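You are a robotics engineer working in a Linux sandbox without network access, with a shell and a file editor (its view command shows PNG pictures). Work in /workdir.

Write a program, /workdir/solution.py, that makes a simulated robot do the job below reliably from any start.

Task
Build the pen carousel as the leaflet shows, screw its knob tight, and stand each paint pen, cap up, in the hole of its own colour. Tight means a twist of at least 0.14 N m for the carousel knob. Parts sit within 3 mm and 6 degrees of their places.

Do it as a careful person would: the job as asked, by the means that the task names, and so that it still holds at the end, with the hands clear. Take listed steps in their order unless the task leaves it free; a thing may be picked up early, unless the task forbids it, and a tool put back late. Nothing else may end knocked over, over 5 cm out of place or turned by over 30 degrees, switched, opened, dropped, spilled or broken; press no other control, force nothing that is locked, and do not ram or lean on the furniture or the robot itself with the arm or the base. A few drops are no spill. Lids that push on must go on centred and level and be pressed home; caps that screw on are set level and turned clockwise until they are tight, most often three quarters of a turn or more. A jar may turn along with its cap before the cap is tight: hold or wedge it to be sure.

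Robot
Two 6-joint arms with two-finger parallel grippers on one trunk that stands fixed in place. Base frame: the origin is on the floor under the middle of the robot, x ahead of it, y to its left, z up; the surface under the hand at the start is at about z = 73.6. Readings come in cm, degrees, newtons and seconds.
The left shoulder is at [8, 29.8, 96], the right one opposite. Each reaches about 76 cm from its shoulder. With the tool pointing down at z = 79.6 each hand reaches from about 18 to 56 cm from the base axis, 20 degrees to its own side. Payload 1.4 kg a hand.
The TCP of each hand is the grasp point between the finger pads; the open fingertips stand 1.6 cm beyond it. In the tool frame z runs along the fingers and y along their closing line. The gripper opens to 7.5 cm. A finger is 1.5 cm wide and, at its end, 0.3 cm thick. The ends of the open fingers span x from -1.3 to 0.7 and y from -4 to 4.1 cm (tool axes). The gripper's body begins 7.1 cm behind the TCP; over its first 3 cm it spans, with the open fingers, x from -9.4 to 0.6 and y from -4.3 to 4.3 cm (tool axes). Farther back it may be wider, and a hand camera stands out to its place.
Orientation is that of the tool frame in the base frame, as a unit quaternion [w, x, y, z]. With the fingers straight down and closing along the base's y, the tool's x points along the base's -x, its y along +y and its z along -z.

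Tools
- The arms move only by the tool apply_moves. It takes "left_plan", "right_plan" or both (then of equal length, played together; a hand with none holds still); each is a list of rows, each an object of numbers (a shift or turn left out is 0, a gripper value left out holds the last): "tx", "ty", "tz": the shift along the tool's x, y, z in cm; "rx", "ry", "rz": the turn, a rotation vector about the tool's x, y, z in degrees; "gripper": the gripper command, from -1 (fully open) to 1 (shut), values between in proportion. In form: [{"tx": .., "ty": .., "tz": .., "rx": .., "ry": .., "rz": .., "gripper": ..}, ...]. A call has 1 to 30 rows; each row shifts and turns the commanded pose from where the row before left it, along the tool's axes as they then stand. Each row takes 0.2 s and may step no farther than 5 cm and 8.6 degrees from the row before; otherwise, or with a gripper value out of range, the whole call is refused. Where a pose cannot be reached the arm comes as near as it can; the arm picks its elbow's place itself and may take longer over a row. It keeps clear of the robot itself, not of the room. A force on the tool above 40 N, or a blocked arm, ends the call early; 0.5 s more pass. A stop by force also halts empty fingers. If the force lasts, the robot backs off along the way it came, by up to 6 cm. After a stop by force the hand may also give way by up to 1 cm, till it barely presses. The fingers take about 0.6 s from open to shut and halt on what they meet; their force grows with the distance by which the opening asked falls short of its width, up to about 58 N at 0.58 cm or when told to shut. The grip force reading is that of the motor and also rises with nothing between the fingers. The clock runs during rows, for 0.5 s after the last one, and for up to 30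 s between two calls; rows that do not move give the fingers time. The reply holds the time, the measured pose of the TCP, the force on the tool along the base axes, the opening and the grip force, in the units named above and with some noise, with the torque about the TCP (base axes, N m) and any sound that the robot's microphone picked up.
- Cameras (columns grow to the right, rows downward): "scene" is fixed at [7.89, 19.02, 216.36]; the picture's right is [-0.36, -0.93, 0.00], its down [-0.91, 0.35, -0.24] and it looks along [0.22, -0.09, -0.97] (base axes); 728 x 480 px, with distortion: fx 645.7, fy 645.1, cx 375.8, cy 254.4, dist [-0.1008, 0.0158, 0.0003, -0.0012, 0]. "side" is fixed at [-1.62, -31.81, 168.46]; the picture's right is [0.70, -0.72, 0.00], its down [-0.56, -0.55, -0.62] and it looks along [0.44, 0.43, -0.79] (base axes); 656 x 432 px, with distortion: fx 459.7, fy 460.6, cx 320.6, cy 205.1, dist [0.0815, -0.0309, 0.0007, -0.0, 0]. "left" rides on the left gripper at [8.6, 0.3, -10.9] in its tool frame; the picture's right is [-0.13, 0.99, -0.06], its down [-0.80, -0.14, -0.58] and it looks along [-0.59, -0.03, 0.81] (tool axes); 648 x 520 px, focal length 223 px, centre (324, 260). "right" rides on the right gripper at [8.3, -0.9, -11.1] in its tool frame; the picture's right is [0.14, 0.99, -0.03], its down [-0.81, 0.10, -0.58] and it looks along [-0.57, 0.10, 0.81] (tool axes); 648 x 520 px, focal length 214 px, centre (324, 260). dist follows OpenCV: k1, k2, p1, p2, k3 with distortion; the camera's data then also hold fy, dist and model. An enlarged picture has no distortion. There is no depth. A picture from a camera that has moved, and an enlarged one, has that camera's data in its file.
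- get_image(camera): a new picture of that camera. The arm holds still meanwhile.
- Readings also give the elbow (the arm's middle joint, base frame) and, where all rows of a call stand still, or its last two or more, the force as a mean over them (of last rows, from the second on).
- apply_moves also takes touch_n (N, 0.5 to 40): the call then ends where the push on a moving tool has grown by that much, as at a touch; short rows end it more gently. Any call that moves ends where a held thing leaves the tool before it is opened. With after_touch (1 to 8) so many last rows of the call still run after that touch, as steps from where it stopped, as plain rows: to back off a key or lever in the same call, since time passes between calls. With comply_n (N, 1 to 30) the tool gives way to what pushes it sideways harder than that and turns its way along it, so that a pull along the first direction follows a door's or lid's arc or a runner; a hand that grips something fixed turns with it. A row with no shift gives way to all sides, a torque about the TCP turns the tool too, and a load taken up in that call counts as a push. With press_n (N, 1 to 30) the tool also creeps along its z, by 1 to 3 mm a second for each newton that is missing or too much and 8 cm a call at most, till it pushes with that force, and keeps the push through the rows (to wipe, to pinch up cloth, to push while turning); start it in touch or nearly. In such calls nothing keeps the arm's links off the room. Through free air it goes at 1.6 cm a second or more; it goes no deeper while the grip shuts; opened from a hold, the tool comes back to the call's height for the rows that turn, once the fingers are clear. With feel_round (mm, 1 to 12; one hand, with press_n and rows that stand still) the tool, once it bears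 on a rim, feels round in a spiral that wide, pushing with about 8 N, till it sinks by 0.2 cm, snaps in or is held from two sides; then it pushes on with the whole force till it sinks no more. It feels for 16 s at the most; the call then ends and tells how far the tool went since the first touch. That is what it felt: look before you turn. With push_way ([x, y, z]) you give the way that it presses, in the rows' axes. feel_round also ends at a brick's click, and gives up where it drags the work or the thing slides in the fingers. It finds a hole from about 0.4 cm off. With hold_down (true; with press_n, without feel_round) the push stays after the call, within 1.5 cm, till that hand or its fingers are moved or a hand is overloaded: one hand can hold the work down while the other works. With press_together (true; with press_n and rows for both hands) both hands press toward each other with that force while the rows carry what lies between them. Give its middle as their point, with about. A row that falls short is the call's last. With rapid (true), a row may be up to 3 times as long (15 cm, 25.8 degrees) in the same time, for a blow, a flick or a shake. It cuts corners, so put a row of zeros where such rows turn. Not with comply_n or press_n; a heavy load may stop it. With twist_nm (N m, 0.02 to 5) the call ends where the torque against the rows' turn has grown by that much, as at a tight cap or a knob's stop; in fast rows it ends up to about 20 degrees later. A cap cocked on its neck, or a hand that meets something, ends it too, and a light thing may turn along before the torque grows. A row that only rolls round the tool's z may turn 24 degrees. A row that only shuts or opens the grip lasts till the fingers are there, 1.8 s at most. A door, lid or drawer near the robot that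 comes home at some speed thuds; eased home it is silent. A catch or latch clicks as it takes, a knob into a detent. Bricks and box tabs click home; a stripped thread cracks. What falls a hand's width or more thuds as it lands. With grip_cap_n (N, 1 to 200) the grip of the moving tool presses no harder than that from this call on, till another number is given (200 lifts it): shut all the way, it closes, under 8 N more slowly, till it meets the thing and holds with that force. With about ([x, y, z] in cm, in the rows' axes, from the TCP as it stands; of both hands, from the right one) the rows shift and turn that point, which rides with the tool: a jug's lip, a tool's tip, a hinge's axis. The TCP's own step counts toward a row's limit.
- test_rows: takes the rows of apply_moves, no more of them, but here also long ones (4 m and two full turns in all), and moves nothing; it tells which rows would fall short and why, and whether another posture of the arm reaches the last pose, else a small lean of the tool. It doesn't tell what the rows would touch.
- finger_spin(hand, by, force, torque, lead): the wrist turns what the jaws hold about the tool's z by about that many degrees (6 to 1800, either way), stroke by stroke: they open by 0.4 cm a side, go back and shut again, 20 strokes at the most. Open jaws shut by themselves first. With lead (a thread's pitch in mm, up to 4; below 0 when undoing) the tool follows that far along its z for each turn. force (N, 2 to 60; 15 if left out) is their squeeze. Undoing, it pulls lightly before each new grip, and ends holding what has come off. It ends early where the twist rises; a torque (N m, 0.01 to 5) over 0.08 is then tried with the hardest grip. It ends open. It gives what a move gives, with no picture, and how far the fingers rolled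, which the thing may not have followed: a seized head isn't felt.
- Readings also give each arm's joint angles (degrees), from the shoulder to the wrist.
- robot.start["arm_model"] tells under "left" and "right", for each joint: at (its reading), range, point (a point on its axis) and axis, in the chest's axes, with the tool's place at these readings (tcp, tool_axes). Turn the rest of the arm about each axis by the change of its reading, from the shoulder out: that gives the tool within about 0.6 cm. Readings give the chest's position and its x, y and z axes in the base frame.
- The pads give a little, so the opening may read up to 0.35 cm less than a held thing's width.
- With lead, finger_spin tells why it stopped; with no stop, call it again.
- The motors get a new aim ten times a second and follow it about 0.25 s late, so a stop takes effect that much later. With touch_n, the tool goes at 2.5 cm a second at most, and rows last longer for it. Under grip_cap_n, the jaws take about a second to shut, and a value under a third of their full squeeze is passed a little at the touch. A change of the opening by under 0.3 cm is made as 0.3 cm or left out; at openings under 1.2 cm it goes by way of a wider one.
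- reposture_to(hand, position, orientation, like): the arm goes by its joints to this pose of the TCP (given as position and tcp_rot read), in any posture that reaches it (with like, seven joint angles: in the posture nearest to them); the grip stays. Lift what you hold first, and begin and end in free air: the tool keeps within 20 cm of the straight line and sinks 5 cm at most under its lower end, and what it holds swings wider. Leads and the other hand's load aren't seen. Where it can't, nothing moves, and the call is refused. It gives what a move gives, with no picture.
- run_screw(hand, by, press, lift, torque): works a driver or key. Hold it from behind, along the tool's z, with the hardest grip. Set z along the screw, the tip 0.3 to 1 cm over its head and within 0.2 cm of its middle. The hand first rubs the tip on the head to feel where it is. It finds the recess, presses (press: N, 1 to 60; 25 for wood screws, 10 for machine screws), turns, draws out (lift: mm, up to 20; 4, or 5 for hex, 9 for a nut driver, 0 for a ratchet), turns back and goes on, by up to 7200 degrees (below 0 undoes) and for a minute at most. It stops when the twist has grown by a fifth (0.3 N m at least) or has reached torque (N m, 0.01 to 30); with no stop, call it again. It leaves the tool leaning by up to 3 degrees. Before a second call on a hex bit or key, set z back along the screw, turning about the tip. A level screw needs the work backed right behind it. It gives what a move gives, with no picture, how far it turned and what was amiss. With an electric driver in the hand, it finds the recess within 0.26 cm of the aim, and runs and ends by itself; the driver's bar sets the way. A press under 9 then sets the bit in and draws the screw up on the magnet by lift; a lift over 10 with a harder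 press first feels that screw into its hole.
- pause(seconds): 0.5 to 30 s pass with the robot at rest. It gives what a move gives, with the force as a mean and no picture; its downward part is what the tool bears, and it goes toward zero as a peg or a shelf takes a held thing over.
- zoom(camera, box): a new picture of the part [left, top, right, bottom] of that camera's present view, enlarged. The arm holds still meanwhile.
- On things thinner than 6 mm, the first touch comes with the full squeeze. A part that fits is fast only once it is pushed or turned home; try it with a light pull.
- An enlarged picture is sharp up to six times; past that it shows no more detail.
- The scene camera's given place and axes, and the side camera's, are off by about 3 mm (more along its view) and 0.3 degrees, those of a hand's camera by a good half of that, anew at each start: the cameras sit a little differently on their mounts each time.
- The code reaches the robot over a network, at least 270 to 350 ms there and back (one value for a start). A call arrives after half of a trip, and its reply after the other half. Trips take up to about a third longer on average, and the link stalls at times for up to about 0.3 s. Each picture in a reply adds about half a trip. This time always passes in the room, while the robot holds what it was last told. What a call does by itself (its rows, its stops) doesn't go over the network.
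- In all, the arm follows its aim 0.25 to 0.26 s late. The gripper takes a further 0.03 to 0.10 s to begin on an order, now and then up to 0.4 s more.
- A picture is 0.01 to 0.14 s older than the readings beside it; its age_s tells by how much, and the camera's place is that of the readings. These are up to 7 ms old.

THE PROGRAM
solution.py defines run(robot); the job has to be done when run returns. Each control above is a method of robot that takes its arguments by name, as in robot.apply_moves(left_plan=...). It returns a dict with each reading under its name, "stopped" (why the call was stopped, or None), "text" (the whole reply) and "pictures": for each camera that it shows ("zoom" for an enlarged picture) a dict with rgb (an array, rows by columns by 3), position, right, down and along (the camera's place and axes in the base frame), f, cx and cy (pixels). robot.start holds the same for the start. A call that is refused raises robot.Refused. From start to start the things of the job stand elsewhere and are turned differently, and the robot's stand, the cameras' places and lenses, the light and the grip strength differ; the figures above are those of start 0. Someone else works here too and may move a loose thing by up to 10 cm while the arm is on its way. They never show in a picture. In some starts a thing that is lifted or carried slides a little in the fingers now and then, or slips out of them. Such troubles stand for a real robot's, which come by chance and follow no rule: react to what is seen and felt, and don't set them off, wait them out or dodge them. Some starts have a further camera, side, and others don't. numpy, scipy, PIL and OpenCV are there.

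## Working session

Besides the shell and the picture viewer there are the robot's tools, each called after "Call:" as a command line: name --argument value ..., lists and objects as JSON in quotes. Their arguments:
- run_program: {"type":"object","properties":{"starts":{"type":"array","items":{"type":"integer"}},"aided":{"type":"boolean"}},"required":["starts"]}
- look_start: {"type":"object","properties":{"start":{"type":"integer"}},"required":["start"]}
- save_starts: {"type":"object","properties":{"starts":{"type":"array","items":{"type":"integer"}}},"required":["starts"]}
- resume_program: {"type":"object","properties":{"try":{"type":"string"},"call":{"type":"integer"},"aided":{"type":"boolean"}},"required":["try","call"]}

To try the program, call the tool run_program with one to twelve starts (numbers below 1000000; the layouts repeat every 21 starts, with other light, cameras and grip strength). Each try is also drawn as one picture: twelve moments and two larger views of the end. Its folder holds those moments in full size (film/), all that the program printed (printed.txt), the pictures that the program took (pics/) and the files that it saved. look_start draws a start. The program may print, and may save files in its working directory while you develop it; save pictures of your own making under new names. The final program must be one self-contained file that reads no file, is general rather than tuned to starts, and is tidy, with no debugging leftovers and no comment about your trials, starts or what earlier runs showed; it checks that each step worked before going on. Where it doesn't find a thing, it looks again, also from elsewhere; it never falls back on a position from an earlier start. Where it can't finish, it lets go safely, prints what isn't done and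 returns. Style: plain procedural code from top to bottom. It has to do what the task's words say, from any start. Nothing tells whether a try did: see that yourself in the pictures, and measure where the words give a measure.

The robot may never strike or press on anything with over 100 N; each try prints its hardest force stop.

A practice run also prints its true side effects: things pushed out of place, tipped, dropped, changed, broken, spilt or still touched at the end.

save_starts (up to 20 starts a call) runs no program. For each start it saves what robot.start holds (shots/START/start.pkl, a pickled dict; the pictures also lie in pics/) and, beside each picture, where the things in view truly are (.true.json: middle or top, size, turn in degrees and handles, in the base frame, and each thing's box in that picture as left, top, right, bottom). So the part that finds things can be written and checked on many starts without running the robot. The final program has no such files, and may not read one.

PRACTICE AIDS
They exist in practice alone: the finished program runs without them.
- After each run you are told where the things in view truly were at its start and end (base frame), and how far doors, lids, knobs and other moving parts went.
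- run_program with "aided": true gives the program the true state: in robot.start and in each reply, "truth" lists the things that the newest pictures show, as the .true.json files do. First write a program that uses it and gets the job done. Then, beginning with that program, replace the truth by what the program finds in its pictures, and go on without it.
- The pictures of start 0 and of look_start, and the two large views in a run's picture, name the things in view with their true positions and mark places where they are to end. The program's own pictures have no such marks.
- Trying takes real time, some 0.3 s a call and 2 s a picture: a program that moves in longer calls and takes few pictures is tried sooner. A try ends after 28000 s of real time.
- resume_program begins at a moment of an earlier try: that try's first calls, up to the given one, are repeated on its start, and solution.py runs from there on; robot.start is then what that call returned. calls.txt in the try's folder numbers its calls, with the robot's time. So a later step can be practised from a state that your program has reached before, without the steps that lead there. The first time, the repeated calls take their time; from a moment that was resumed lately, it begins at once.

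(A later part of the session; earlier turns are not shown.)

```bash
cd /workdir && cat src/00_head.py src/10_geom.py src/20_motion.py src/25_gripper.py
```

```text
"""Builds the pen carousel, screws its knob tight and stands the twelve paint pens in it.

Lengths are in cm and angles in degrees. A pose is a 4 x 4 matrix. The state of the job lives in one
namespace, `job`, that the functions hand to each other.
"""
from types import SimpleNamespace

import cv2
import numpy as np
from scipy.ndimage import gaussian_filter
from scipy.optimize import linear_sum_assignment
from scipy.spatial import ConvexHull

cv2.setNumThreads(1)

SIDE = {"left": 1, "right": -1}
OTHER = {"left": "right", "right": "left"}
UP = np.array([0.0, 0.0, 1.0])
WIDE_OPEN = 7.5
TABLE_Z = 73.8  # roughly; the cameras measure the true height
GRIP_FORCE = 20  # N
TIGHT = 0.14  # N m
RANDOM = np.random.default_rng(0)


# ---------------------------------------------------------------- poses and arm kinematics

TOOL_DOWN = np.diag([-1.0, 1.0, -1.0, 1.0])
JOINT_LOW = np.array([-140.0, -85.0, -70.0, -174.0, -84.0, -114.0])
JOINT_HIGH = np.array([140.0, 115.0, 80.0, -4.0, 84.0, 114.0])


def norm(v):
    return np.linalg.norm(v, axis=-1)


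def unit(v):
    return v / np.maximum(norm(v), 1e-12)[..., None]


def wrap(angle):
    return (angle + 180) % 360 - 180


def heading(angle):
    a = np.radians(angle)
    return np.stack([np.cos(a), np.sin(a), 0 * a], -1)


def bearing_of(v):
    return np.degrees(np.arctan2(v[..., 1], v[..., 0]))


def grid(xs, ys):
    return np.dstack([*np.meshgrid(xs, ys), np.zeros((len(ys), len(xs)))])


def shift(v):
    v = np.asarray(v, float)
    pose = np.tile(np.eye(4), v.shape[:-1] + (1, 1))
    pose[..., :3, 3] = v
    return pose


def turn(axis, angle):
    i, j = {"x": (1, 2), "y": (2, 0), "z": (0, 1)}[axis]
    a = np.radians(angle)
    pose = np.tile(np.eye(4), np.shape(a) + (1, 1))
    pose[..., i, i] = pose[..., j, j] = np.cos(a)
    pose[..., j, i] = np.sin(a)
    pose[..., i, j] = -np.sin(a)
    return pose


def to_pose(six):
    """The pose for a shift and a rotation vector."""
    pose = shift(six[:3])
    pose[:3, :3] = cv2.Rodrigues(np.radians(np.asarray(six[3:6], float)))[0]
    return pose


def to_six(pose):
    return np.r_[pose[:3, 3], np.degrees(cv2.Rodrigues(pose[:3, :3].copy())[0][:, 0])]


def inv(pose):
    back = shift(-(pose[..., None, :3, 3] @ pose[..., :3, :3])[..., 0, :])
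    back[..., :3, :3] = np.swapaxes(pose[..., :3, :3], -1, -2)
    return back


def apply(pose, points):
    return np.asarray(points, float) @ pose[:3, :3].T + pose[:3, 3]


def apply_all(poses, points):
    return points @ np.swapaxes(poses[..., :3, :3], -1, -2) + poses[..., None, :3, 3]


def lifted(pose, height):
    return shift(np.multiply.outer(height, UP)) @ pose


def swing(a, b):
    """The least rotation that takes direction a to direction b."""
    axis = np.cross(a, b) + 1e-9 * np.cross(a, [0.6, 0.8, 0.0])
    return to_pose(np.r_[0, 0, 0, unit(axis) * angle_between(a, b)])


def angle_between(a, b):
    return np.degrees(np.arctan2(norm(np.cross(a, b)), np.dot(a, b)))


def about(point, rotation):
    return shift(point) @ rotation @ shift(-np.asarray(point))


def spun_like(pose, model):
    """The pose of a round thing, spun about its own axis to be most like another."""
    return shift(pose[:3, 3]) @ swing(model[:3, 2], pose[:3, 2]) @ shift(-model[:3, 3]) @ model


def tool_pose(point, yaw, lean):
    """The tool at a point, closing level, its fingers leaning from straight down toward the heading yaw."""
    return shift(point) @ turn("z", yaw) @ turn("y", -np.asarray(lean)) @ TOOL_DOWN


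def shoulder(hand):
    return np.array([6.0, 30.0 * SIDE[hand], 96.0])


def arm_pose(hand, joints):
    a = np.moveaxis(np.asarray(joints, float), -1, 0)
    return (shift(shoulder(hand)) @ turn("z", a[0]) @ shift([2, 0, 0]) @ turn("y", a[1]) @ shift([0, 0, 26.4])
            @ turn("y", a[2]) @ shift([24.5, 0, 6]) @ turn("y", a[3]) @ shift([0, 0, -7.4])
            @ turn("x", a[4]) @ turn("z", a[5]) @ shift([-4.4, 0, -16.63]) @ TOOL_DOWN)


def arm_joints(hand, pose):
    """The joint angles for a tool pose; NaN where it is out of reach."""
    wrist = pose[..., :3, :] @ [-4.4, 0, -16.63, 1] - shoulder(hand)
    waist = bearing_of(wrist)
    m = turn("z", -waist) @ pose @ TOOL_DOWN
    pitch = np.arctan2(m[..., 0, 2], m[..., 2, 2])
    side = -np.arcsin(np.clip(m[..., 1, 2], -1, 1))
    roll = np.arctan2(m[..., 1, 0], m[..., 1, 1])
    out, up = norm(wrist[..., :2]) - 2 + 7.4 * np.sin(pitch), wrist[..., 2] + 7.4 * np.cos(pitch)
    upper, fore, span = 26.4, np.hypot(24.5, 6), np.hypot(out, up)
    with np.errstate(invalid="ignore"):
        elbow = np.arccos((span ** 2 - upper ** 2 - fore ** 2) / (2 * upper * fore)) - np.arctan2(24.5, 6)
        lift = np.arctan2(out, up) - np.arccos((span ** 2 + upper ** 2 - fore ** 2) / (2 * span * upper))
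    return np.stack([waist, *np.degrees([lift, elbow, pitch - lift - elbow, side, roll])], -1)


def joint_room(hand, pose):
    """How many degrees the joint nearest to its limit has left at a pose; negative where out of reach."""
    joints = arm_joints(hand, pose)
    return np.nan_to_num(np.minimum(joints - JOINT_LOW, JOINT_HIGH - joints), nan=-90).min(-1)


# Prior spread of an arm's errors: base pose, joint offsets, joint gains, sag of three joints, waist play, tool pose.
ERROR_SPREAD = np.array([0.7] * 3 + [0.8] * 3 + [1.0] * 6 + [0.15] * 6 + [0.25] * 3 + [0.04] + [0.4] * 3 + [3.0] * 3)


def true_pose(hand, errors, joints, play):
    """Where the tool truly is at these joint readings; play (-1 to 1) tells which way the waist last turned."""
    joints = np.asarray(joints, float)
    upper, fore, wrist = np.radians(np.moveaxis(np.cumsum(joints[..., 1:4], -1), -1, 0))
    on_wrist = -12 * np.sin(wrist)
    on_elbow = on_wrist + 34 * np.cos(fore) + 8 * np.sin(fore)
    load = np.stack([on_elbow / 50 + np.sin(upper), on_elbow / 50, on_wrist / 12], -1)
    bent = joints * (1 + errors[12:18] / 50) + errors[6:12]
    bent[..., 1:4] += (errors[18:21] + [0.3, 0.1, 0.3]) * load
    bent[..., 0] -= (errors[21] + 0.1) * play
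    return about(shoulder(hand), to_pose(errors[:6])) @ arm_pose(hand, bent) @ to_pose(errors[22:])


# ---------------------------------------------------------------- moving

ROW_GRAIN = np.array([100, 100, 100, 10, 10, 10])  # steps to a cm or degree; the robot rounds finer rows off


def read_pose(reply, hand):
    w, *axis = reply[hand + "_tcp_rot"]
    angle = 2 * np.degrees(np.arctan2(norm(axis), w))
    return to_pose(np.r_[reply[hand + "_position"], unit(np.array(axis)) * angle])


def take_readings(job, reply):
    job.reply = reply
    for hand in SIDE:
        joints = arm_joints(hand, read_pose(reply, hand))
        if np.isfinite(joints).all():
            job.play[hand] = np.clip(job.play[hand] + 10 * (joints[0] - job.joints.get(hand, joints)[0]), -1, 1)
            job.joints[hand] = joints


def gap(job, hand):
    return job.reply[hand + "_finger_gap"]


def tool_now(job, hand):
    return true_pose(hand, job.errors[hand], job.joints[hand], job.play[hand])


def tool_at(job, hand, reading):
    """Where the tool truly is when the arm reads this pose."""
    return true_pose(hand, job.errors[hand], arm_joints(hand, reading), job.play[hand])


def reading_for(job, hand, pose):
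    """The pose that the arm reads when its tool truly is at this one."""
    reading = pose @ inv(to_pose(job.errors[hand][22:]))
    for _ in range(3):
        reading = reading @ inv(tool_at(job, hand, reading)) @ pose
    return reading


def aim_of(job, hand):
    """The true pose that the tool has last been sent to."""
    return tool_at(job, hand, job.command[hand])


def send(job, hand, readings, opening=None, give=2.5, **options):
    """Runs a hand through a list of commanded poses; tells whether it got to within `give` of the end."""
    for first in range(0, len(readings), 30):
        rows, before = [], job.command[hand]
        for pose in readings[first:first + 30]:
            change = np.round(to_six(inv(job.command[hand]) @ pose) * ROW_GRAIN) / ROW_GRAIN
            rows.append(dict(zip(("tx", "ty", "tz", "rx", "ry", "rz"), change.tolist())))
            if opening is not None:
                rows[-1]["gripper"] = float(np.clip(1 - 2 * opening / WIDE_OPEN, -1, 1))
            job.command[hand] = job.command[hand] @ to_pose(change)
        try:
            take_readings(job, job.robot.apply_moves(**{hand + "_plan": rows}, **options))
        except job.robot.Refused:
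            job.command[hand] = before
            return False
        lag = to_six(inv(job.command[hand]) @ read_pose(job.reply, hand))
        if job.reply["stopped"] or max(norm(lag[:3]), norm(lag[3:]) / 5) > give:
            job.command[hand] = read_pose(job.reply, hand)
            return False
    return True


def in_steps(poses, step):
    """The way through some poses, without the first, in straight steps of at most that length."""
    steps = []
    for start, end in zip(poses, poses[1:]):
        change = to_six(inv(start) @ end)
        count = int(max(norm(change[:3]) / step, norm(change[3:]) / min(8, 6 * step))) + 1
        steps += [start @ to_pose(change * (i + 1) / count) for i in range(count)]
    return np.array(steps)


def joint_path(job, hand, start, end):
    """Poses along the way between two on which all joints turn evenly."""
    a, b = arm_joints(hand, reading_for(job, hand, np.array([start, end])))
    coarse = arm_pose(hand, np.linspace(a, b, 9))
    length = max(norm(np.diff(coarse[:, :3, 3], axis=0)).max() / 2.7, norm(np.diff(coarse[:, :3, :3], axis=0)).max() / 0.11)
    return true_pose(hand, job.errors[hand], np.linspace(a, b, int(8 * np.nan_to_num(length)) + 2), job.play[hand])


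def glide(job, hand, poses, step=3.0, **options):
    """Moves the tool in straight lines through true poses; tells whether it got to the end."""
    readings = reading_for(job, hand, np.array(poses))
    return np.isfinite(readings).all() and send(job, hand, in_steps([job.command[hand], *readings], step), **options)


def nudge(job, hand, way, step=0.5, **options):
    """Shifts the commanded pose along the base's axes."""
    return send(job, hand, in_steps([job.command[hand], shift(way) @ job.command[hand]], step), **options)


def above_command(job, hand):
    return job.reply[hand + "_position"][2] - job.command[hand][2, 3]


def held_up(job, hand):
    """Whether the tool stays farther above its command than the joints' friction explains."""
    return job.reply["stopped"] or above_command(job, hand) > 0.95


def sink_to(job, hand, pose, within, point=(0, 0, 0)):
    """Sinks in ever shorter steps, making up for the joints' lag, till a point of the tool is that near to its place.

    Going down all the time keeps the friction in the joints the same. Gives the height that is left over.
    """
    for attempt in range(10):
        miss = apply(pose, point) - apply(tool_now(job, hand), point)
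        deflected = attempt and norm(miss[:2]) > 0.85
        if deflected or held_up(job, hand) or max(norm(miss[:2]), -miss[2] / 1.5) < within * (1 + attempt / 6):
            break
        nudge(job, hand, np.clip(0.8 * miss, [-0.6, -0.6, -2.5], [0.6, 0.6, 0]), touch_n=6)
    return -miss[2]


def set_fingers(job, hand, opening, **options):
    send(job, hand, [job.command[hand]] * 2, opening, **options)


# ---------------------------------------------------------------- the gripper's shape

def convex(corners):
    hull = ConvexHull(corners)
    return SimpleNamespace(corners=hull.points, faces=np.unique(hull.equations.round(4), axis=0))


def block(xs, ys, zs):
    return convex([(x, y, z) for x in xs for y in ys for z in zs])


def finger_piece(*cuts):
    """A piece of a finger between two cuts (z, least x, thickness), with y counted from its pad."""
    return convex([(x, y, z) for z, back, thick in cuts for x in (back, 0.6) for y in (0, thick)])


FINGER = [finger_piece((1.5, -0.9, 0.3), (-1.5, -3.6, 0.85)), finger_piece((-1.5, -3.6, 0.85), (-5.5, -9.4, 2.6)),
          finger_piece((-5.5, -10, 2.6), (-7.1, -10, 2.6))]
HAND_BODY = [block((-9.6, 0.7), (-4.3, 4.3), (-10.5, -6.3)), block((-7.4, -1.4), (-3, 3), (-20, -10)),
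             block((-2, 10.5), (-2.1, 2.1), (-14.1, -10.5))]


def gripper_corners(opening):
    finger = np.vstack([piece.corners for piece in FINGER]) + [0, opening / 2, 0]
    return np.vstack([finger, finger * [1, -1, 1]] + [piece.corners for piece in HAND_BODY])


def trunk_room(readings):
    """How far the hand, and its camera's line of sight to the fingertips, stay from the robot's own trunk and shoulders."""
    balls = np.array([(x, side * y, z, radius) for side in (1, -1) for x, y, z, radius in
                      [(9.3, 0.3, -12.3, 1.8), (-0.4, 3.4, 0.1, 2.5), (-6.6, 2.6, -7.0, 5.3), (-0.7, 4.7, -5.2, 2.9),
                       (7.0, 0, -8.7, 0.4), (5.5, 0, -6.6, 0.4), (4.0, 0, -4.5, 0.4), (2.5, 0, -2.4, 0.4)]])
    x, y, z = np.moveaxis(apply_all(readings, balls[:, :3]), -1, 0)
    trunk = norm(np.maximum(np.stack([x - 15.5, abs(y) - 42.2, abs(z - 81.25) - 4.05], -1), 0))
    shoulders = norm(np.stack([x - 5.7, abs(y) - 30, np.maximum(abs(z - 90.25) - 4.95, 0)], -1)) - 6
    return (np.minimum(trunk, shoulders) - balls[:, 3]).min(-1)


def gripper_distance(points, opening):
    """How far points, given in the tool's axes, lie outside the gripper."""
    mirrored = np.stack([points[..., 0], np.abs(points[..., 1]) - opening / 2, points[..., 2]], -1)
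    return np.min([(p @ piece.faces[:, :3].T + piece.faces[:, 3]).max(-1)
                   for p, pieces in ((mirrored, FINGER), (points, HAND_BODY)) for piece in pieces], 0)


def behind_hands(hands, eye, points):
    """Which points a gripper hides from the eye; hands are pairs of a tool pose and an opening."""
    hidden = np.zeros(len(points), bool)
    for tool, opening in hands:
        frames = [(shift([0, -opening / 2, 0]) @ np.diag([1, side, 1, 1]) @ inv(tool), FINGER) for side in (1, -1)]
        for frame, pieces in frames + [(inv(tool), HAND_BODY[:2])]:
            start, way = apply(frame, points), (eye - points) @ frame[:3, :3].T
            for piece in pieces:
                rate = way @ piece.faces[:, :3].T + 1e-12
                crossing = (0.12 - start @ piece.faces[:, :3].T - piece.faces[:, 3]) / rate
                hidden |= np.where(rate < 0, crossing, 0).max(1) < np.where(rate > 0, crossing, 1).min(1)
    return hidden
```

```bash
cd /workdir && cat src/70_plan.py src/75_survey.py
```

```text
# ---------------------------------------------------------------- planning

LEANS, SPINS = np.arange(-130, 131, 5.0), turn("z", np.arange(180, -180, -10.0))


def width_of(job, name):
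    return job.scale * HOLDS[name][0]


def obstacles(job, without=None):
    """Balls (x, y, z, radius) that fill the things on the table and the space under them."""
    tops = [(apply(rack, job.scale * (grid(np.linspace(-7.6, 7.6, 20), np.linspace(-4.9, 4.9, 13)) + RACK_TOP * UP)), 0)
            for rack in job.racks]
    for name, pose in things(job, without):
        for _, radius, bottom, top in job.scale * SHAPES[name].tubes:
            if radius < 0.7:
                tops.append((apply(pose, np.outer(np.linspace(bottom + 0.3, top - 0.3, 16), UP)), radius))
            for ring in np.arange(radius, 0.7, -2):
                circle = ring * heading(np.arange(0, 360, (30 if ring == radius else 110) / ring))
                tops.append((apply(pose, [circle + top * UP, circle + bottom * UP]), 0))
    balls = np.vstack([np.insert(points.reshape(-1, 3), 3, radius, 1) for points, radius in tops])
    balls = (balls - np.outer(np.arange(18), [0, 0, 1, 0])[:, None]).reshape(-1, 4)
    balls = balls[np.argsort(-balls[:, 2])][:np.sum(balls[:, 2] > job.mat_z - 1)]
    return np.float32(balls[np.unique((balls / [0.3, 0.3, 1, 0.3]).round() @ [1, 1e3, 1e6, 1e9], return_index=True)[1]])


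def clearance(job, tools, opening, balls, load=None):
    """How far the gripper and its load stay from the balls at each pose, counted up to 3 cm."""
    least = np.full(len(tools), 3.0)
    for first in range(0, len(tools), 100):
        local = apply_all(np.float32(inv(tools[first:first + 100])), balls[:, :3])
        which, ball = np.nonzero((abs(local[..., 1]) < 9) & (abs(local[..., 0]) < 14) & (abs(local[..., 2] + 9) < 14))
        np.minimum.at(least, first + which, gripper_distance(local[which, ball], opening) - balls[ball, 3])
    if load:
        shape, local = SHAPES[load.name], apply_all(inv(tools @ load.grip), balls[:, :3]) / job.scale
        outside = np.maximum(norm(local[..., :2]) - shape.radius, abs(local[..., 2] - shape.height / 2) - shape.height / 2)
        least = np.minimum(least, (job.scale * outside - balls[:, 3]).min(1))
    return least


def headroom(job, tools, opening):
    """For each pose, how high the gripper stays above mat and table, and how far it strays behind or beside the mat."""
    corners, doubt = apply_all(tools, gripper_corners(opening)), 0.05 * np.maximum(-gripper_corners(opening)[:, 2], 0)
    x, y, z = np.moveaxis(apply(inv(job.base), corners), -1, 0)
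    behind, left, ahead, right = job.mat_edges
    beside = np.maximum(y - left, -y - right)
    over_table = np.max([beside, x - behind, -x - ahead], 0) > 0.15
    astray = np.maximum(x - behind - 0.4 * z, np.minimum(beside - 4, corners[..., 0] - 36))
    return (z + MAT_THICKNESS * over_table - doubt).min(-1), np.maximum(astray.max(-1), 0)


def strain(job, hand, tools, margin=1.0):
    """How awkward tool poses are for an arm; infinite where it cannot take them."""
    readings = reading_for(job, hand, tools)
    joints, room = arm_joints(hand, readings), joint_room(hand, readings)
    cost = (joints[..., 4] / 40) ** 2 + (joints[..., 5] / 80) ** 2 + np.maximum(12 - room, 0) / 5
    fine = (room > 3 * margin) & (trunk_room(readings) > 0.9 * margin) & (SIDE[hand] * joints[..., 0] > 5 * margin - 92)
    return np.where(fine, cost, np.inf)


def raised(job, hand, tool, height):
    """A pose lifted by as much of that height as the arm reaches."""
    column = lifted(tool, np.linspace(0, max(height, 0), 16))
    return column[np.cumprod(np.isfinite(strain(job, hand, column[1:], 0.3))).sum()]


def route(job, hand, start, goal, opening, load):
    """The poses of a way up from the start, across and down to the goal that keeps clear of all things; or None."""
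    balls, best, most_room = obstacles(job, load and load.name), None, 0.4
    bottoms = [min(apply(pose, gripper_corners(opening))[:, 2].min(), (pose @ load.grip)[2, 3] if load else np.inf)
               for pose in (start, goal)]
    for pull in (0, 7, 14, 21):
        for level in job.mat_z + 2.5 + job.scale * np.array([3, 7, 14, SPINDLE_TOP, 16.8, 20]):
            ends = [raised(job, hand, pose, level - bottom) for pose, bottom in zip((start, goal), bottoms)]
            across = joint_path(job, hand, *ends)
            inward = unit((shoulder(hand) - across[:, :3, 3]) * [1, 1, 0]) + 0.3 * UP
            across = shift(pull * inward * np.sin(np.linspace(0, np.pi, len(across)))[:, None]) @ across
            if np.isfinite(across).all() and np.isfinite(strain(job, hand, across[1:], 0.2)).all():
                across = in_steps([across[0], *across], 3)
                height, astray = headroom(job, across, opening)
                room = min(clearance(job, across, opening, balls, load).min(), height.min(), 2)
                room -= 0.1 * (astray.max() - astray[[0, -1]].max())
                if room > most_room:
                    best, most_room = [across[0], *across, across[-1], goal], room
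                if room > 1.9:
                    return best
    return best


def grips_for(job, name, x=-0.15, z=0.9, higher=0.0):
    """The poses of a thing in the tool, one for each lean, with its axis through the point (x, 0, z)."""
    lean = np.radians(LEANS)
    tips = np.max([(corner - x) * np.sin(lean) for corner in (-0.9, 0.6)], 0) + (1.45 - z) * np.cos(lean)
    return inv(tool_pose(np.outer(job.scale * HOLDS[name][1] + higher + tips, UP), 0, LEANS) @ shift([-x, 0, -z]))


def site_at(job, name, pose, holder=None, entry=0.0, slack=0.0):
    """A place for a thing. It slides onto or into its holder for `entry` cm, and may be let go `slack` cm early."""
    balls = obstacles(job, name)
    away = norm(balls[:, :2] - middle_of(job, name, pose)[:2])
    top = balls[away < job.scale * SHAPES[name].radius + 6, 2].max(initial=0)
    return SimpleNamespace(pose=pose, holder=holder, entry=entry, slack=slack, clear=max(top + 2.5 - pose[2, 3], 3),
                           balls=balls[away < 30])


def best_holds(job, hand, name, site, grips):
    """For each grip the best side from which to hold a thing at a site: cost, tool pose, early release and clearance."""
    either_way = name in REVERSIBLE and not upright(site.pose)
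    poses = np.vstack([pose @ SPINS for pose in [site.pose, reversed_pose(job, name, site.pose)][:1 + either_way]])
    tools, opening = poses @ inv(grips)[:, None], width_of(job, name) + 0.8
    above = np.full(tools.shape[:2], np.inf)
    in_reach = (tools[..., 2, 2] < -0.1) & (joint_room(hand, tools) > -8)
    above[in_reach] = strain(job, hand, lifted(tools[in_reach], max(site.clear, 5)))
    above += ((np.degrees(np.arccos(-0.999 * tools[..., 2, 2])) - (50 if name in PENS else 35)) / 35) ** 2
    table = np.zeros(above.shape + (3,)) + [np.inf, 0, 0]
    for early in np.arange(0, site.slack + 0.1, 0.6):
        left = (above / 2 + 0.5 * early < table[..., 0].min(1, keepdims=True)) & (table[..., 2] < 1)
        trial = lifted(tools[left], early)
        room, (height, astray) = clearance(job, trial, opening, site.balls), headroom(job, trial, opening)
        if name in REVERSIBLE and off_mat(job, middle_of(job, name, site.pose)) > 0.5:
            tips = gripper_corners(opening)[gripper_corners(opening)[:, 2] > 0]
            room = np.minimum(room, np.maximum(off_mat(job, apply_all(trial, tips)).min(-1), 0.1))
        cost = (above[left] + strain(job, hand, trial)) / 2 + 0.5 * early + 8 * np.maximum(1 - room, 0) ** 2 + 0.3 * astray
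        cost += np.where((room > 0.05) & (height > -0.15), 10 * np.maximum(0.1 - height, 0), np.inf)
        table[left] = np.where((cost < table[left][:, 0])[:, None], np.c_[cost, 0 * room + early, room], table[left])
    best = np.arange(len(grips)), table[..., 0].argmin(1)
    return [SimpleNamespace(name=name, hand=hand, grip=grip, tool=tool, cost=cost, early=early, room=room)
            for grip, tool, (cost, early, room) in zip(grips, tools[best], table[best])]


def wheel_hole(job, name, index):
    """A hole of the wheel, as a site for a pen."""
    wheel, depth = job.poses["colour wheel"], hole_depth(job)
    return site_at(job, name, wheel @ shift(job.scale * HOLES[index] - depth * UP), "colour wheel", depth, max(depth - 2.7, 0))


def home_sites(job, name):
    """Where a part or pen belongs; for the knob, where its thread begins."""
    if name in PENS:
        return [wheel_hole(job, name, PENS.index(name))]
    seat = THREAD_START if name == "knob" else SEATS[name]
    return [site_at(job, name, job.base @ shift(job.scale * seat * UP), "base", job.scale * (SPINDLE_TOP - seat), np.clip(12 - seat, 0, 6))]


def vacant(job, name, sites):
    feet = [job.poses[pen][:3, 3] for pen in PENS if pen != name and pen in job.poses]
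    return [site for site in sites if all(norm(site.pose[:3, 3] - foot) > 1.5 for foot in feet)]


def wheel_sites(job, name):
    return vacant(job, name, [wheel_hole(job, name, index) for index in range(len(HOLES))])


def rack_sites(job, name):
    depth = job.scale * (RACK_TOP - RACK_HOLES[0, 2])
    return vacant(job, name, [site_at(job, name, rack @ shift(hole), "rack", depth) for rack in job.racks for hole in job.scale * RACK_HOLES])


def spare_sites(job, name, lying):
    """Places where a thing can be set down for a while: standing and, if asked for, lying any way round."""
    balls, room = obstacles(job, name), size_of(job, name) + 2
    spots = [shift(spot - job.base[:3, 3]) @ job.base for spot in mat_grid(job, 7, -room).reshape(-1, 3)
             if norm(balls[:, :2] - spot[:2]).min() > room and spot[0] < job.base[0, 3] + room]
    sites = [site_at(job, name, spot) for spot in spots]
    if name in PENS:
        sites += rack_sites(job, name) + wheel_sites(job, name)
    on_side = turn("y", 90) @ shift(-job.scale * np.array([SHAPES[name].radius, 0, SHAPES[name].height / 2]))
    if spots and lying:
        sites += [site_at(job, name, RANDOM.choice(spots) @ spin @ on_side) for spin in SPINS]
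    return sites


def plan_move(job, name, goals):
    """The best hand, grip and side for taking a thing to one of the goals or, failing that, to a spare site first."""
    moves, spares, source = [], None, site_at(job, name, job.poses[name])
    spare_height = min(job.scale * (SHAPES[name].height - HOLDS[name][1]), 1.5)
    styles = [(0, {}), (2, dict(x=0.15, z=1.15)), (2, dict(x=-0.4, z=1.15)), (3, dict(higher=spare_height / 2))]
    if name in PENS and not upright(source.pose):
        styles += [(1, dict(higher=-5)), (2, dict(higher=-9.5))]

    def holds_at(site, style):
        holds = [hold for hand in SIDE for hold in best_holds(job, hand, name, site, grips_for(job, name, **style))]
        return holds, np.array([hold.cost for hold in holds])

    def putting_at(site, style):
        """The costs of setting down. A pen is steadier in a hole, but only some leans let the camera see it go in."""
        risks = 12 * (abs(LEANS - 35) > 35) if site.holder else 2 * upright(site.pose) + 0 * LEANS
        return holds_at(site, style)[1] + np.tile(risks, 2) * (name in PENS)

    usual = np.min([putting_at(goal, {}) for goal in goals], 0)
    for extra, style in styles:
        holds, taking = holds_at(source, style)
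        taking += extra + RANDOM.uniform(0, job.setbacks, len(taking))
        options = [(taking + putting_at(goal, style), goal) for goal in goals]
        if min(costs.min() for costs, _ in options) > taking.min() + usual.min() + 7:
            spares = spares or [(np.min(holds_at(site, {})[1] + usual) + 5, site) for site in spare_sites(job, name, not upright(source.pose))]
            options += [(taking + putting_at(site, style) + onward, site) for onward, site in spares if onward < np.inf]
        moves += [(costs.min(), holds[costs.argmin()], site) for costs, site in options]
        cost, hold, site = min(moves, key=lambda move: move[0])
        if cost < 7 + extra:
            break
    return (hold, site) if cost < np.inf else (None, None)


# ---------------------------------------------------------------- looking round

# Viewpoints of a hand: behind the carousel's base, to the hand's own side, above the mat, lean, and yaw to its own side.
VIEWPOINTS = [(-19, 30, 23, 10, 0), (-7, 32, 27, 35, 30), (-2, 24, 22, 40, -25), (-15, 18, 26, 20, -40),
              (-3, 14, 23, 25, 10), (-21, 10, 22, 5, 25), (-11, 6, 28, 45, -10), (-2, 2, 22, 35, 35),
              (-14, -2, 22, 20, 0), (-5, 0, 25, 45, -30), (-19, 16, 22, 35, 45), (-11, 26, 22, 15, -15)]


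def parked(hand):
    return tool_pose(shoulder(hand) + 24 * heading(85 * SIDE[hand]) + 6 * UP, 85 * SIDE[hand], 15)


def holding(job, load):
    return gap(job, load.hand) > 0.65 * width_of(job, load.name)


def travel(job, hand, goal, opening=None, load=None):
    """Takes a hand to a pose on a way that keeps clear of all things; tells whether it arrived."""
    for _ in range(3):
        way = route(job, hand, aim_of(job, hand), goal, opening or gap(job, hand), load)
        if way is None or load and not holding(job, load):
            break
        if glide(job, hand, way, opening=opening, give=0.8):
            return True
    return False


def park(job, hand):
    return norm((aim_of(job, hand) - parked(hand))[:3, 3]) < 6 or travel(job, hand, parked(hand))


def swing_to(job, hand, goal):
    """Takes an empty hand to a pose by its joints, high above the table."""
    return glide(job, hand, joint_path(job, hand, aim_of(job, hand), goal)[1:], opening=WIDE_OPEN, give=0.8)


def whole_view(job):
    return take_view(job, "scene", (0, 0, *job.lenses["scene"]["rgb"].shape[1::-1]))


def overviews(job):
    """Enlarged views from the scene camera that cover the mat and the table round it."""
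    middles = [(x, y, 0) for x in (-14, 10) for y in (-36, -12, 12, 36)] + [(26, 0, 0)]
    return [look_at(job, "scene", middle, 18.5) for middle in apply(job.base, middles)]


def tour(job, offset):
    """Plain views from both hands at all viewpoints, shifted by an offset, and some enlarged ones of the base."""
    plain, enlarged = [], []
    for hand, side in SIDE.items():
        for i, (x, y, z, lean, yaw) in enumerate(VIEWPOINTS):
            point = apply(job.base, np.add([x, side * y, z], offset))
            azimuth = bearing_of(point - shoulder(hand))
            poses = tool_pose(point - np.outer(sorted(range(-12, 30), key=abs), heading(azimuth)), azimuth + side * yaw, lean)
            poses = poses[np.isfinite(strain(job, hand, poses))]
            if len(poses) and swing_to(job, hand, poses[0]):
                plain.append(take_view(job, hand))
                if i % 5 == 3:
                    enlarged.append(look_at(job, hand, apply(job.base, 7 * UP), 11))
        swing_to(job, hand, parked(hand))
    return plain, enlarged


def survey(job):
    """Calibrates the arms and cameras and finds the base, the mat, the pens and the parts; tells whether it could."""
    for hand in SIDE:
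        swing_to(job, hand, parked(hand))
    for offset in ((0, 0, 0), (-3, 2, 2), (2, -2, 3)):
        whole = whole_view(job)
        if not find_base(job, [whole]):
            continue
        find_mat(job, [whole])
        above = overviews(job)
        plain, enlarged = tour(job, offset)
        if calibrate(job, above + plain, enlarged + [whole]) and measure_base(job, above + plain + enlarged):
            find_mat(job, above)
            balance(job, above + plain + [whole])
            job.ground = whole.ground
            find_pens(job, above + plain)
        if job.racks:
            find_parts(job, list(SEATS), above + plain + [whole])
            return True
    return False


def search(job, name, thorough):
    """Looks for a thing anew, from above and, if thorough, from the hands too."""
    if all(park(job, hand) for hand in SIDE):
        views = overviews(job) + [whole_view(job)]
        if thorough:
            views += tour(job, [*RANDOM.uniform(-3, 3, 2), 3])[0]
        balance(job, views)
        if name in PENS:
            find_pen(job, name, views)
        else:
            find_parts(job, [part for part in SEATS if part not in job.poses], views)


def screens_for(job, name):
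    """The things that may hide a thing, as shapes with their sized poses."""
    return [(SHAPES[other], sized(pose, job.scale)) for other, pose in things(job, name)]


def close_view(job, camera, name, pose):
    return look_at(job, camera, middle_of(job, name, pose), size_of(job, name) + 1.3)


def sighted(job, name, guesses, views, spread):
    """The pose near a guess at which the views show a thing, or else the last view with more leeway; None if it doesn't."""
    views = [altered(view, screens=screens_for(job, name)) for view in views]
    for some, leeway, least in ((views, 0, 0.22 if name == "colour wheel" else 0.33), (views[-1:], 0.3, 0.4)):
        fit = locate(SHAPES[name], guesses, job.scale, some, np.maximum(spread, [leeway] * 3 + [0] * 4))
        if fit.found[-1] > least:
            return fit.pose
    return None


def note_wheel(job, pose):
    """Turns the wheel and its pens about the spindle to match a pose seen; gives that motion."""
    wheel = job.poses["colour wheel"]
    motion = to_pose(to_six(spun_like(wheel, pose) @ inv(wheel)))
    for name in ["colour wheel"] + PENS:
        if name in job.poses and upright(job.poses[name]) and norm((job.poses[name] - wheel)[:2, 3]) < 7:
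            job.poses[name] = motion @ job.poses[name]
    return motion


def follow_wheel(job):
    """Sees from above, by its holes and their colours, how the wheel is turned; gives its motion since last seen."""
    wheel = job.poses["colour wheel"]
    view = altered(close_view(job, "scene", "colour wheel", wheel), ground=job.ground)
    pose = sighted(job, "colour wheel", wheel @ turn("z", [0, -10, 10]), [view], [0.15, 0.15, 0.05, 0, 0, 3, 0])
    if pose is None:
        return None
    poses = pose @ turn("z", np.arange(0, 360, 30))
    patches = job.scale * (HOLES + 1.06 * heading(np.arange(0, 360, 30))[:, None])
    misses = [np.fmin(norm(tints(view, apply(pose, patches)) - PEN_TINTS), 0.8).mean() for pose in poses]
    return note_wheel(job, poses[np.argmin(misses) if min(misses) < misses[0] - 0.12 else 0])
```

```bash
cd /workdir && cat src/80_handle.py src/85_knob.py src/88_run.py
```

```text
# ---------------------------------------------------------------- picking up and putting down

def rise(job, hand, height, step=2.0):
    glide(job, hand, [raised(job, hand, aim_of(job, hand), height)], step)


def let_go(job, hand, wider=0.9):
    set_fingers(job, hand, gap(job, hand) + wider)
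    rise(job, hand, 5)


def reach_down(job, hand, tool):
    """Brings the open fingers down round a thing; tells whether nothing was in their way."""
    for height in (2, 4):
        glide(job, hand, [lifted(tool, 2.4)], 1.0, touch_n=6)
        if sink_to(job, hand, tool, 0.1) < 0.5:
            return True
        rise(job, hand, height)
    return False


def pick_up(job, hold):
    """Takes a close look at a thing, grips it and lifts it a little; tells whether the hand then holds it."""
    hand, name, planned = hold.hand, hold.name, hold.tool @ hold.grip
    opening = min(width_of(job, name) + np.clip(hold.room + 0.4, 0.8, 2), WIDE_OPEN)
    if not (park(job, OTHER[hand]) and travel(job, hand, raised(job, hand, hold.tool, 8.5), opening)):
        park(job, hand)
        return False
    guess = spun_like(planned, job.poses.pop(name))
    views = [close_view(job, hand, name, guess)]
    glide(job, hand, [lifted(hold.tool, 3.3)], 1.5)
    views.append(close_view(job, hand, name, guess))
    tilt, spin = (0.7, 4 * (name == "colour wheel")) if guess[2, 2] > 0.998 else (5, 5)
    pose = sighted(job, name, [guess], views, [0.35, 0.35, 0.2, tilt, tilt, spin, 0])
    if pose is None:
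        return False
    tool = spun_like(pose, planned) @ inv(hold.grip)
    if not reach_down(job, hand, tool):
        return False
    hold.grip = inv(tool_now(job, hand)) @ pose
    set_fingers(job, hand, 0, grip_cap_n=GRIP_FORCE)
    if abs(gap(job, hand) + 0.1 - width_of(job, name)) > 0.45:
        let_go(job, hand)
        return False
    rise(job, hand, 4, 0.8)
    return holding(job, hold)


def measure_grip(job, load, view):
    """Sees, in the load's views and this one, how it sits in the fingers: about as thought, or else slid or swung."""
    back = inv(tool_now(job, load.hand))
    load.views.append(altered(view, pose=back @ view.pose, hands=[(np.eye(4), gap(job, load.hand) + 0.6)],
                              screens=[(shape, back @ pose) for shape, pose in screens_for(job, load.name)]))
    shape, fits, to_beat = altered(SHAPES[load.name], pivot=apply(inv(load.grip), [0, 0, 1.1])[2] / job.scale), [], 0
    for slide, side, pivot in ((0.2, 0.15, 0.8), (0.5, 0.03, 0.4), (0.1, 0.03, 10), (0.5, 0.03, 5)):
        guess, spin = fits[0].pose if fits else load.grip, side * (20 if load.name == "colour wheel" else 5)
        fits.append(locate(shape, [guess], job.scale, load.views, [slide, side, slide, spin, pivot, spin, 0]))
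        if fits[-1].found.max() > 0.22 and fits[-1].length > to_beat:
            load.grip, to_beat = fits[-1].pose, 1.1 * fits[-1].length


def foot_miss(job, load, tool):
    """The way from where the foot of a load is to where a tool pose would have it."""
    return ((tool - tool_now(job, load.hand)) @ load.grip)[:3, 3]


def lower(job, load, tool):
    """Lowers the tool to a pose, wiggling its load in where it catches; tells whether it got there."""
    hand, catches, stride = load.hand, 0, 0.9
    for step in range(16):
        miss, caught = foot_miss(job, load, tool), held_up(job, hand)
        if not holding(job, load):
            break
        if -miss[2] < 0.25 + 0.02 * step + 0.3 * bool(caught):
            return True
        if catches > 4 or norm(miss[:2]) > 0.8:
            break
        if caught:
            catches, stride = catches + 1, 0.9
            spiral = (0.3 + 0.1 * catches) * np.sin(np.linspace(0, np.pi, 25))[:, None] * heading(45.0 * np.arange(25))
            send(job, hand, shift(spiral - 0.6 * UP) @ read_pose(job.reply, hand))
        else:
            glide(job, hand, [shift(max(miss[2], -stride) * job.base[:3, 2]) @ aim_of(job, hand)], 0.4, touch_n=5)
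            stride *= 2
    return False


def carry_over(job, load, site):
    """Carries a thing to above a site and sees how it sits by then; gives the hold for setting it down, or None."""
    for _ in range(3):
        hold = best_holds(job, load.hand, load.name, site, load.grip[None])[0]
        if hold.cost == np.inf or not travel(job, load.hand, lifted(hold.tool, site.clear), load=load):
            return None
        load.views = []
        measure_grip(job, load, close_view(job, load.hand, load.name, tool_now(job, load.hand) @ load.grip))
        if norm((load.grip - hold.grip)[:3, 3]) < 0.8 and angle_between(load.grip[:3, 2], hold.grip[:3, 2]) < 6:
            break
    return hold


def aim_at(job, load, site):
    """Takes a close look at a thing just above its holder; gives the site's pose as it appears from there."""
    view = look_at(job, load.hand, middle_of(job, load.name, site.pose) + site.entry * UP, size_of(job, load.name) + 2.5)
    measure_grip(job, load, view)
    target = site.pose
    if site.holder == "colour wheel":
        wheel = job.poses[site.holder]
        seen = sighted(job, site.holder, wheel @ turn("z", [0, -6, 6]), [view], [0.1, 0.1, 0.05, 0, 0, 1.6, 0])
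        if seen is not None:
            target, site.pose = seen @ inv(wheel) @ site.pose, note_wheel(job, seen) @ site.pose
    return target


def ease_in(job, load, tool):
    """Sinks to a pose in tiny steps, steering the foot of the load; gives up before it drags what it may land on."""
    most_lag = above_command(job, load.hand) + 0.6
    for _ in range(10):
        miss = foot_miss(job, load, tool)
        if -miss[2] < 0.1 or job.reply["stopped"] or norm(miss[:2]) > 0.45 or above_command(job, load.hand) > most_lag:
            break
        nudge(job, load.hand, np.r_[np.clip(0.5 * miss[:2], -0.08, 0.08), -0.25])
    return -miss[2] < 0.2


def set_in(job, load, site, nearer):
    """Brings a thing into a site, aiming that much nearer to the shoulder, without letting go; tells whether it got there."""
    hand, hold = load.hand, carry_over(job, load, site)
    if hold is None:
        return False
    target = hold.tool @ hold.grip

    def tool_above(height):
        return shift(height * job.base[:3, 2]) @ spun_like(target, tool_now(job, hand) @ load.grip) @ inv(load.grip)

    if not glide(job, hand, [tool_above(site.clear - 0.3), tool_above(site.entry + 1.6)], 1.0, touch_n=6):
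        return False
    if site.holder == "colour wheel":
        sink_to(job, hand, tool_above(site.entry + 0.7), 0.2, load.grip[:3, 3])
    if site.holder:
        target = shift(nearer * heading(bearing_of(shoulder(hand) - target[:3, 3]))) @ aim_at(job, load, site)
    if site.holder == "colour wheel":
        sink_to(job, hand, tool_above(site.entry + 0.25), 0.08, load.grip[:3, 3])
        if not ease_in(job, load, tool_above(site.entry - 0.7)):
            return False
    else:
        sink_to(job, hand, tool_above(site.entry + 0.45), 0.09 if site.holder else 0.3, load.grip[:3, 3])
    return lower(job, load, tool_above(hold.early + 0.05))


def release(job, load, site):
    """Lets go of a thing at a site, and sees where it then is."""
    hand, name = load.hand, load.name
    if name == "knob" and site.holder:
        start_thread(job, hand)
    released = tool_now(job, hand) @ load.grip
    guesses = [spun_like(site.pose, released), released]
    wider, slide, spin = (0.9, 0.08, 0) if site.holder else (2.0, 0.4, 5)
    let_go(job, hand, wider)
    for _ in range(2):
        view = close_view(job, hand, name, guesses[0])
        pose = sighted(job, name, guesses, [view], [slide, slide, 0.25, 1, 1, 6 if name == "colour wheel" else spin, 0])
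        if pose is not None:
            job.poses[name] = pose
            break
        rise(job, hand, 4)


def put_down(job, load, site):
    """Sets a thing down at a site or, failing that, at a spare one or on whatever lies below it."""
    hand, name = load.hand, load.name
    # The soft arm yields away from its shoulder when the load touches, so the near side of a hole is the safer one.
    for attempt, nearer in enumerate([0.08, 0.15, 0.4, -0.2, 0.6] + [0.08] * 4):
        if attempt > 4:
            site = min(spare_sites(job, name, attempt > 6), default=site,
                       key=lambda spare: best_holds(job, hand, name, spare, load.grip[None])[0].cost + RANDOM.uniform())
        if set_in(job, load, site, nearer):
            return release(job, load, site)
        if not holding(job, load):
            break
        rise(job, hand, 2)
    else:
        nudge(job, hand, (job.mat_z - tool_now(job, hand)[2, 3]) * UP, touch_n=5)
    let_go(job, hand)


def arrived(pose, site):
    """Whether a thing sits at a site, as far as the arms' errors let one tell; the knob may have sunk onto its thread."""
    x, y, z = apply(inv(site.pose), pose[:3, 3])
    return np.hypot(x, y) < 0.9 and -1.4 < z < 0.85 and angle_between(pose[:3, 2], site.pose[:3, 2]) < 6


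def pen_in_the_way(job, name):
    """The pen next to a small part, if the wheel is there to hold it for a while."""
    away = {pen: norm((job.poses[pen] - job.poses[name])[:2, 3]) for pen in PENS if pen in job.poses}
    if name not in PENS + LARGE and "colour wheel" in job.poses and min(away.values(), default=np.inf) < 15:
        return min(away, key=away.get)


def bring(job, name, sites_of):
    """Puts a thing at one of the sites that a function lists for it; tells whether it was seen there in the end."""
    searches, aside = 0, []
    for job.setbacks in range(14):
        if name not in job.poses:
            if searches > 3:
                break
            search(job, name, searches > 0 or name in PENS)
            searches += 1
            continue
        goals = sites_of(job, name)
        for goal in goals:
            if arrived(job.poses[name], goal):
                job.poses[name] = spun_like(goal.pose, job.poses[name])
                for pen in aside:
                    bring(job, pen, rack_sites)
                return True
        hold, site = plan_move(job, name, goals)
        if hold is None:
            pen = pen_in_the_way(job, name)
            if pen and bring(job, pen, wheel_sites):
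                aside.append(pen)
            else:
                del job.poses[name]
        elif pick_up(job, hold):
            searches = 0
            motion = follow_wheel(job) if site.holder == "colour wheel" else None
            if motion is not None:
                site = site_at(job, name, motion @ site.pose, site.holder, site.entry, site.slack)
            put_down(job, hold, site)
    return False


# ---------------------------------------------------------------- screwing the knob

def turn_on_spindle(job, hand, angle, step=8.0, **options):
    """Turns a hand about the spindle, as far as the arm allows; tells whether nothing stopped it."""
    angles = np.linspace(0, angle, int(abs(angle) / step) + 2)[1:]
    poses = job.base @ turn("z", angles) @ inv(job.base) @ aim_of(job, hand)
    poses = poses[:np.cumprod(np.isfinite(strain(job, hand, poses) + strain(job, hand, lifted(poses, 3)))).sum()]
    return send(job, hand, reading_for(job, hand, poses), **options)


def start_thread(job, hand):
    """Presses the knob lightly onto its stud and gives it a first turn."""
    nudge(job, hand, -0.9 * UP, 0.3)
    turn_on_spindle(job, hand, -80, 5)
    nudge(job, hand, np.clip(tool_now(job, hand)[2, 3] - aim_of(job, hand)[2, 3], 0, 1) * UP)


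def best_stroke(job):
    """The hand that can turn the knob farthest in one go, with its poses along that stroke, 10 degrees apart."""
    usable = (LEANS >= 0) & (LEANS <= 55)
    grips, strokes = grips_for(job, "knob", higher=0.15)[usable], []
    for hand in SIDE:
        facing = turn("z", bearing_of(job.base[:3, 3] - shoulder(hand)))
        tools = spun_like(job.poses["knob"], facing) @ SPINS @ inv(grips)[:, None]
        fine = np.isfinite(strain(job, hand, lifted(tools, -1), 1.5) + strain(job, hand, lifted(tools, 3), 1.5))
        for lean, poses, row in zip(LEANS[usable], tools, fine):
            before, after = np.cumprod(row[17:9:-1]).sum(), np.cumprod(row[18:26]).sum()
            merit = before + after - strain(job, hand, poses[18]) - ((lean - 22) / 12) ** 2
            strokes.append((merit, hand, poses[18 - before:18 + after]))
    return max(strokes, key=lambda stroke: stroke[0])[1:]


def twist(job, hand):
    return job.reply[hand + "_wrist_torque"][2]


def final_twist(job, hand, stroke, force):
    """Turns the knob on in small steps; gives the torque that it took, beyond that of the empty hand."""
    readings = []
    set_fingers(job, hand, width_of(job, "knob") + 1.5)
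    start = stroke[max(len(stroke) // 2 - 4, 0)]
    turn_on_spindle(job, hand, wrap(bearing_of(start[:3, 1]) - bearing_of(aim_of(job, hand)[:3, 1])))
    for step in range(19):
        if step == 5:
            set_fingers(job, hand, 0, grip_cap_n=force)
        turn_on_spindle(job, hand, -4, 3)
        readings.append(twist(job, hand))
        taken = np.mean(sorted(readings[5:] + [0, 0, 0])[-3:]) - np.mean(readings[:5])
        if step > 6 and taken > TIGHT + 0.08:
            break
    return taken


def tighten(job):
    """Screws the knob down stroke by stroke; tells whether it then is tight and seen on its seat."""
    hand, stroke = best_stroke(job)
    opening, force, tight = width_of(job, "knob") + 1.5, GRIP_FORCE, False
    seat = job.base @ shift(job.scale * SEATS["knob"] * UP)
    if len(stroke) < 3 or not (park(job, OTHER[hand]) and travel(job, hand, lifted(stroke[0], 3), opening)):
        return False
    travel_left, angle = job.poses.pop("knob")[2, 3] - seat[2, 3], 10 * (len(stroke) - 1)
    for turned in np.arange(0, 16, angle / 360):
        sunk = min(PITCH * turned, travel_left)
        glide(job, hand, [lifted(stroke[0], -sunk)], 1.0)
        set_fingers(job, hand, 0, grip_cap_n=force)
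        if gap(job, hand) < 2:
            break
        if turned < 1.2:
            nudge(job, hand, -0.6 * UP)
        free = turn_on_spindle(job, hand, -angle, twist_nm=0.2)
        if turned > 3 and (not free or twist(job, hand) > 0.15):
            taken = final_twist(job, hand, stroke, force)
            tight = taken > TIGHT + 0.04
            force = min(force + 6 * (taken > 0.09), 50)
        if tight:
            break
        set_fingers(job, hand, opening)
        turn_on_spindle(job, hand, wrap(bearing_of(stroke[0][:3, 1]) - bearing_of(aim_of(job, hand)[:3, 1]) - 90) + 90)
    let_go(job, hand)
    pose = sighted(job, "knob", [seat, lifted(seat, 0.8)], [close_view(job, hand, "knob", seat)], [0.08, 0.08, 0.25, 1, 1, 0, 0])
    if pose is not None:
        job.poses["knob"] = pose
    return tight and pose is not None and pose[2, 3] < seat[2, 3] + 0.45


# ---------------------------------------------------------------- the job

def new_job(robot):
    lenses = robot.start["pictures"]
    job = SimpleNamespace(robot=robot, lenses=lenses, joints={}, play=dict.fromkeys(SIDE, 0.0), poses={}, racks=[],
                          errors=dict.fromkeys(SIDE, 0 * ERROR_SPREAD), scale=1.0, mat_z=TABLE_Z + MAT_THICKNESS, setbacks=0)
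    job.command = {hand: read_pose(robot.start, hand) for hand in SIDE}
    job.mount = {camera: inv(job.command.get(camera, np.eye(4))) @ camera_pose(lenses[camera]) for camera in [*SIDE, "scene"]}
    job.true_mount = dict(job.mount)
    take_readings(job, robot.start)
    return job


def do_job(job):
    """Goes through the leaflet's steps; gives what isn't done."""
    if not survey(job):
        return "nothing is built: the base or the pens were not found"
    for name in SEATS:
        if not bring(job, name, home_sites):
            return f"the {name} and all that follows it are not in place"
    if not any((("knob" in job.poses or bring(job, "knob", home_sites)) and tighten(job)) for _ in range(3)):
        return "the knob is not tight and the pens are not in place"
    if not any(all(park(job, hand) for hand in SIDE) and follow_wheel(job) is not None for _ in range(3)):
        return "the wheel's colours were not seen and the pens are not in place"
    pens = PENS
    for _ in range(2):
        pens = [pen for pen in pens if not bring(job, pen, home_sites)]
    return pens and "not in place: " + ", ".join(pens)


def run(robot):
    job = new_job(robot)
    undone = do_job(job)
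    if job.racks:
        for hand in SIDE:
            park(job, hand)
    print("Not done: " + undone if undone else "The carousel is built, its knob is tight and the pens stand in their holes.")
```

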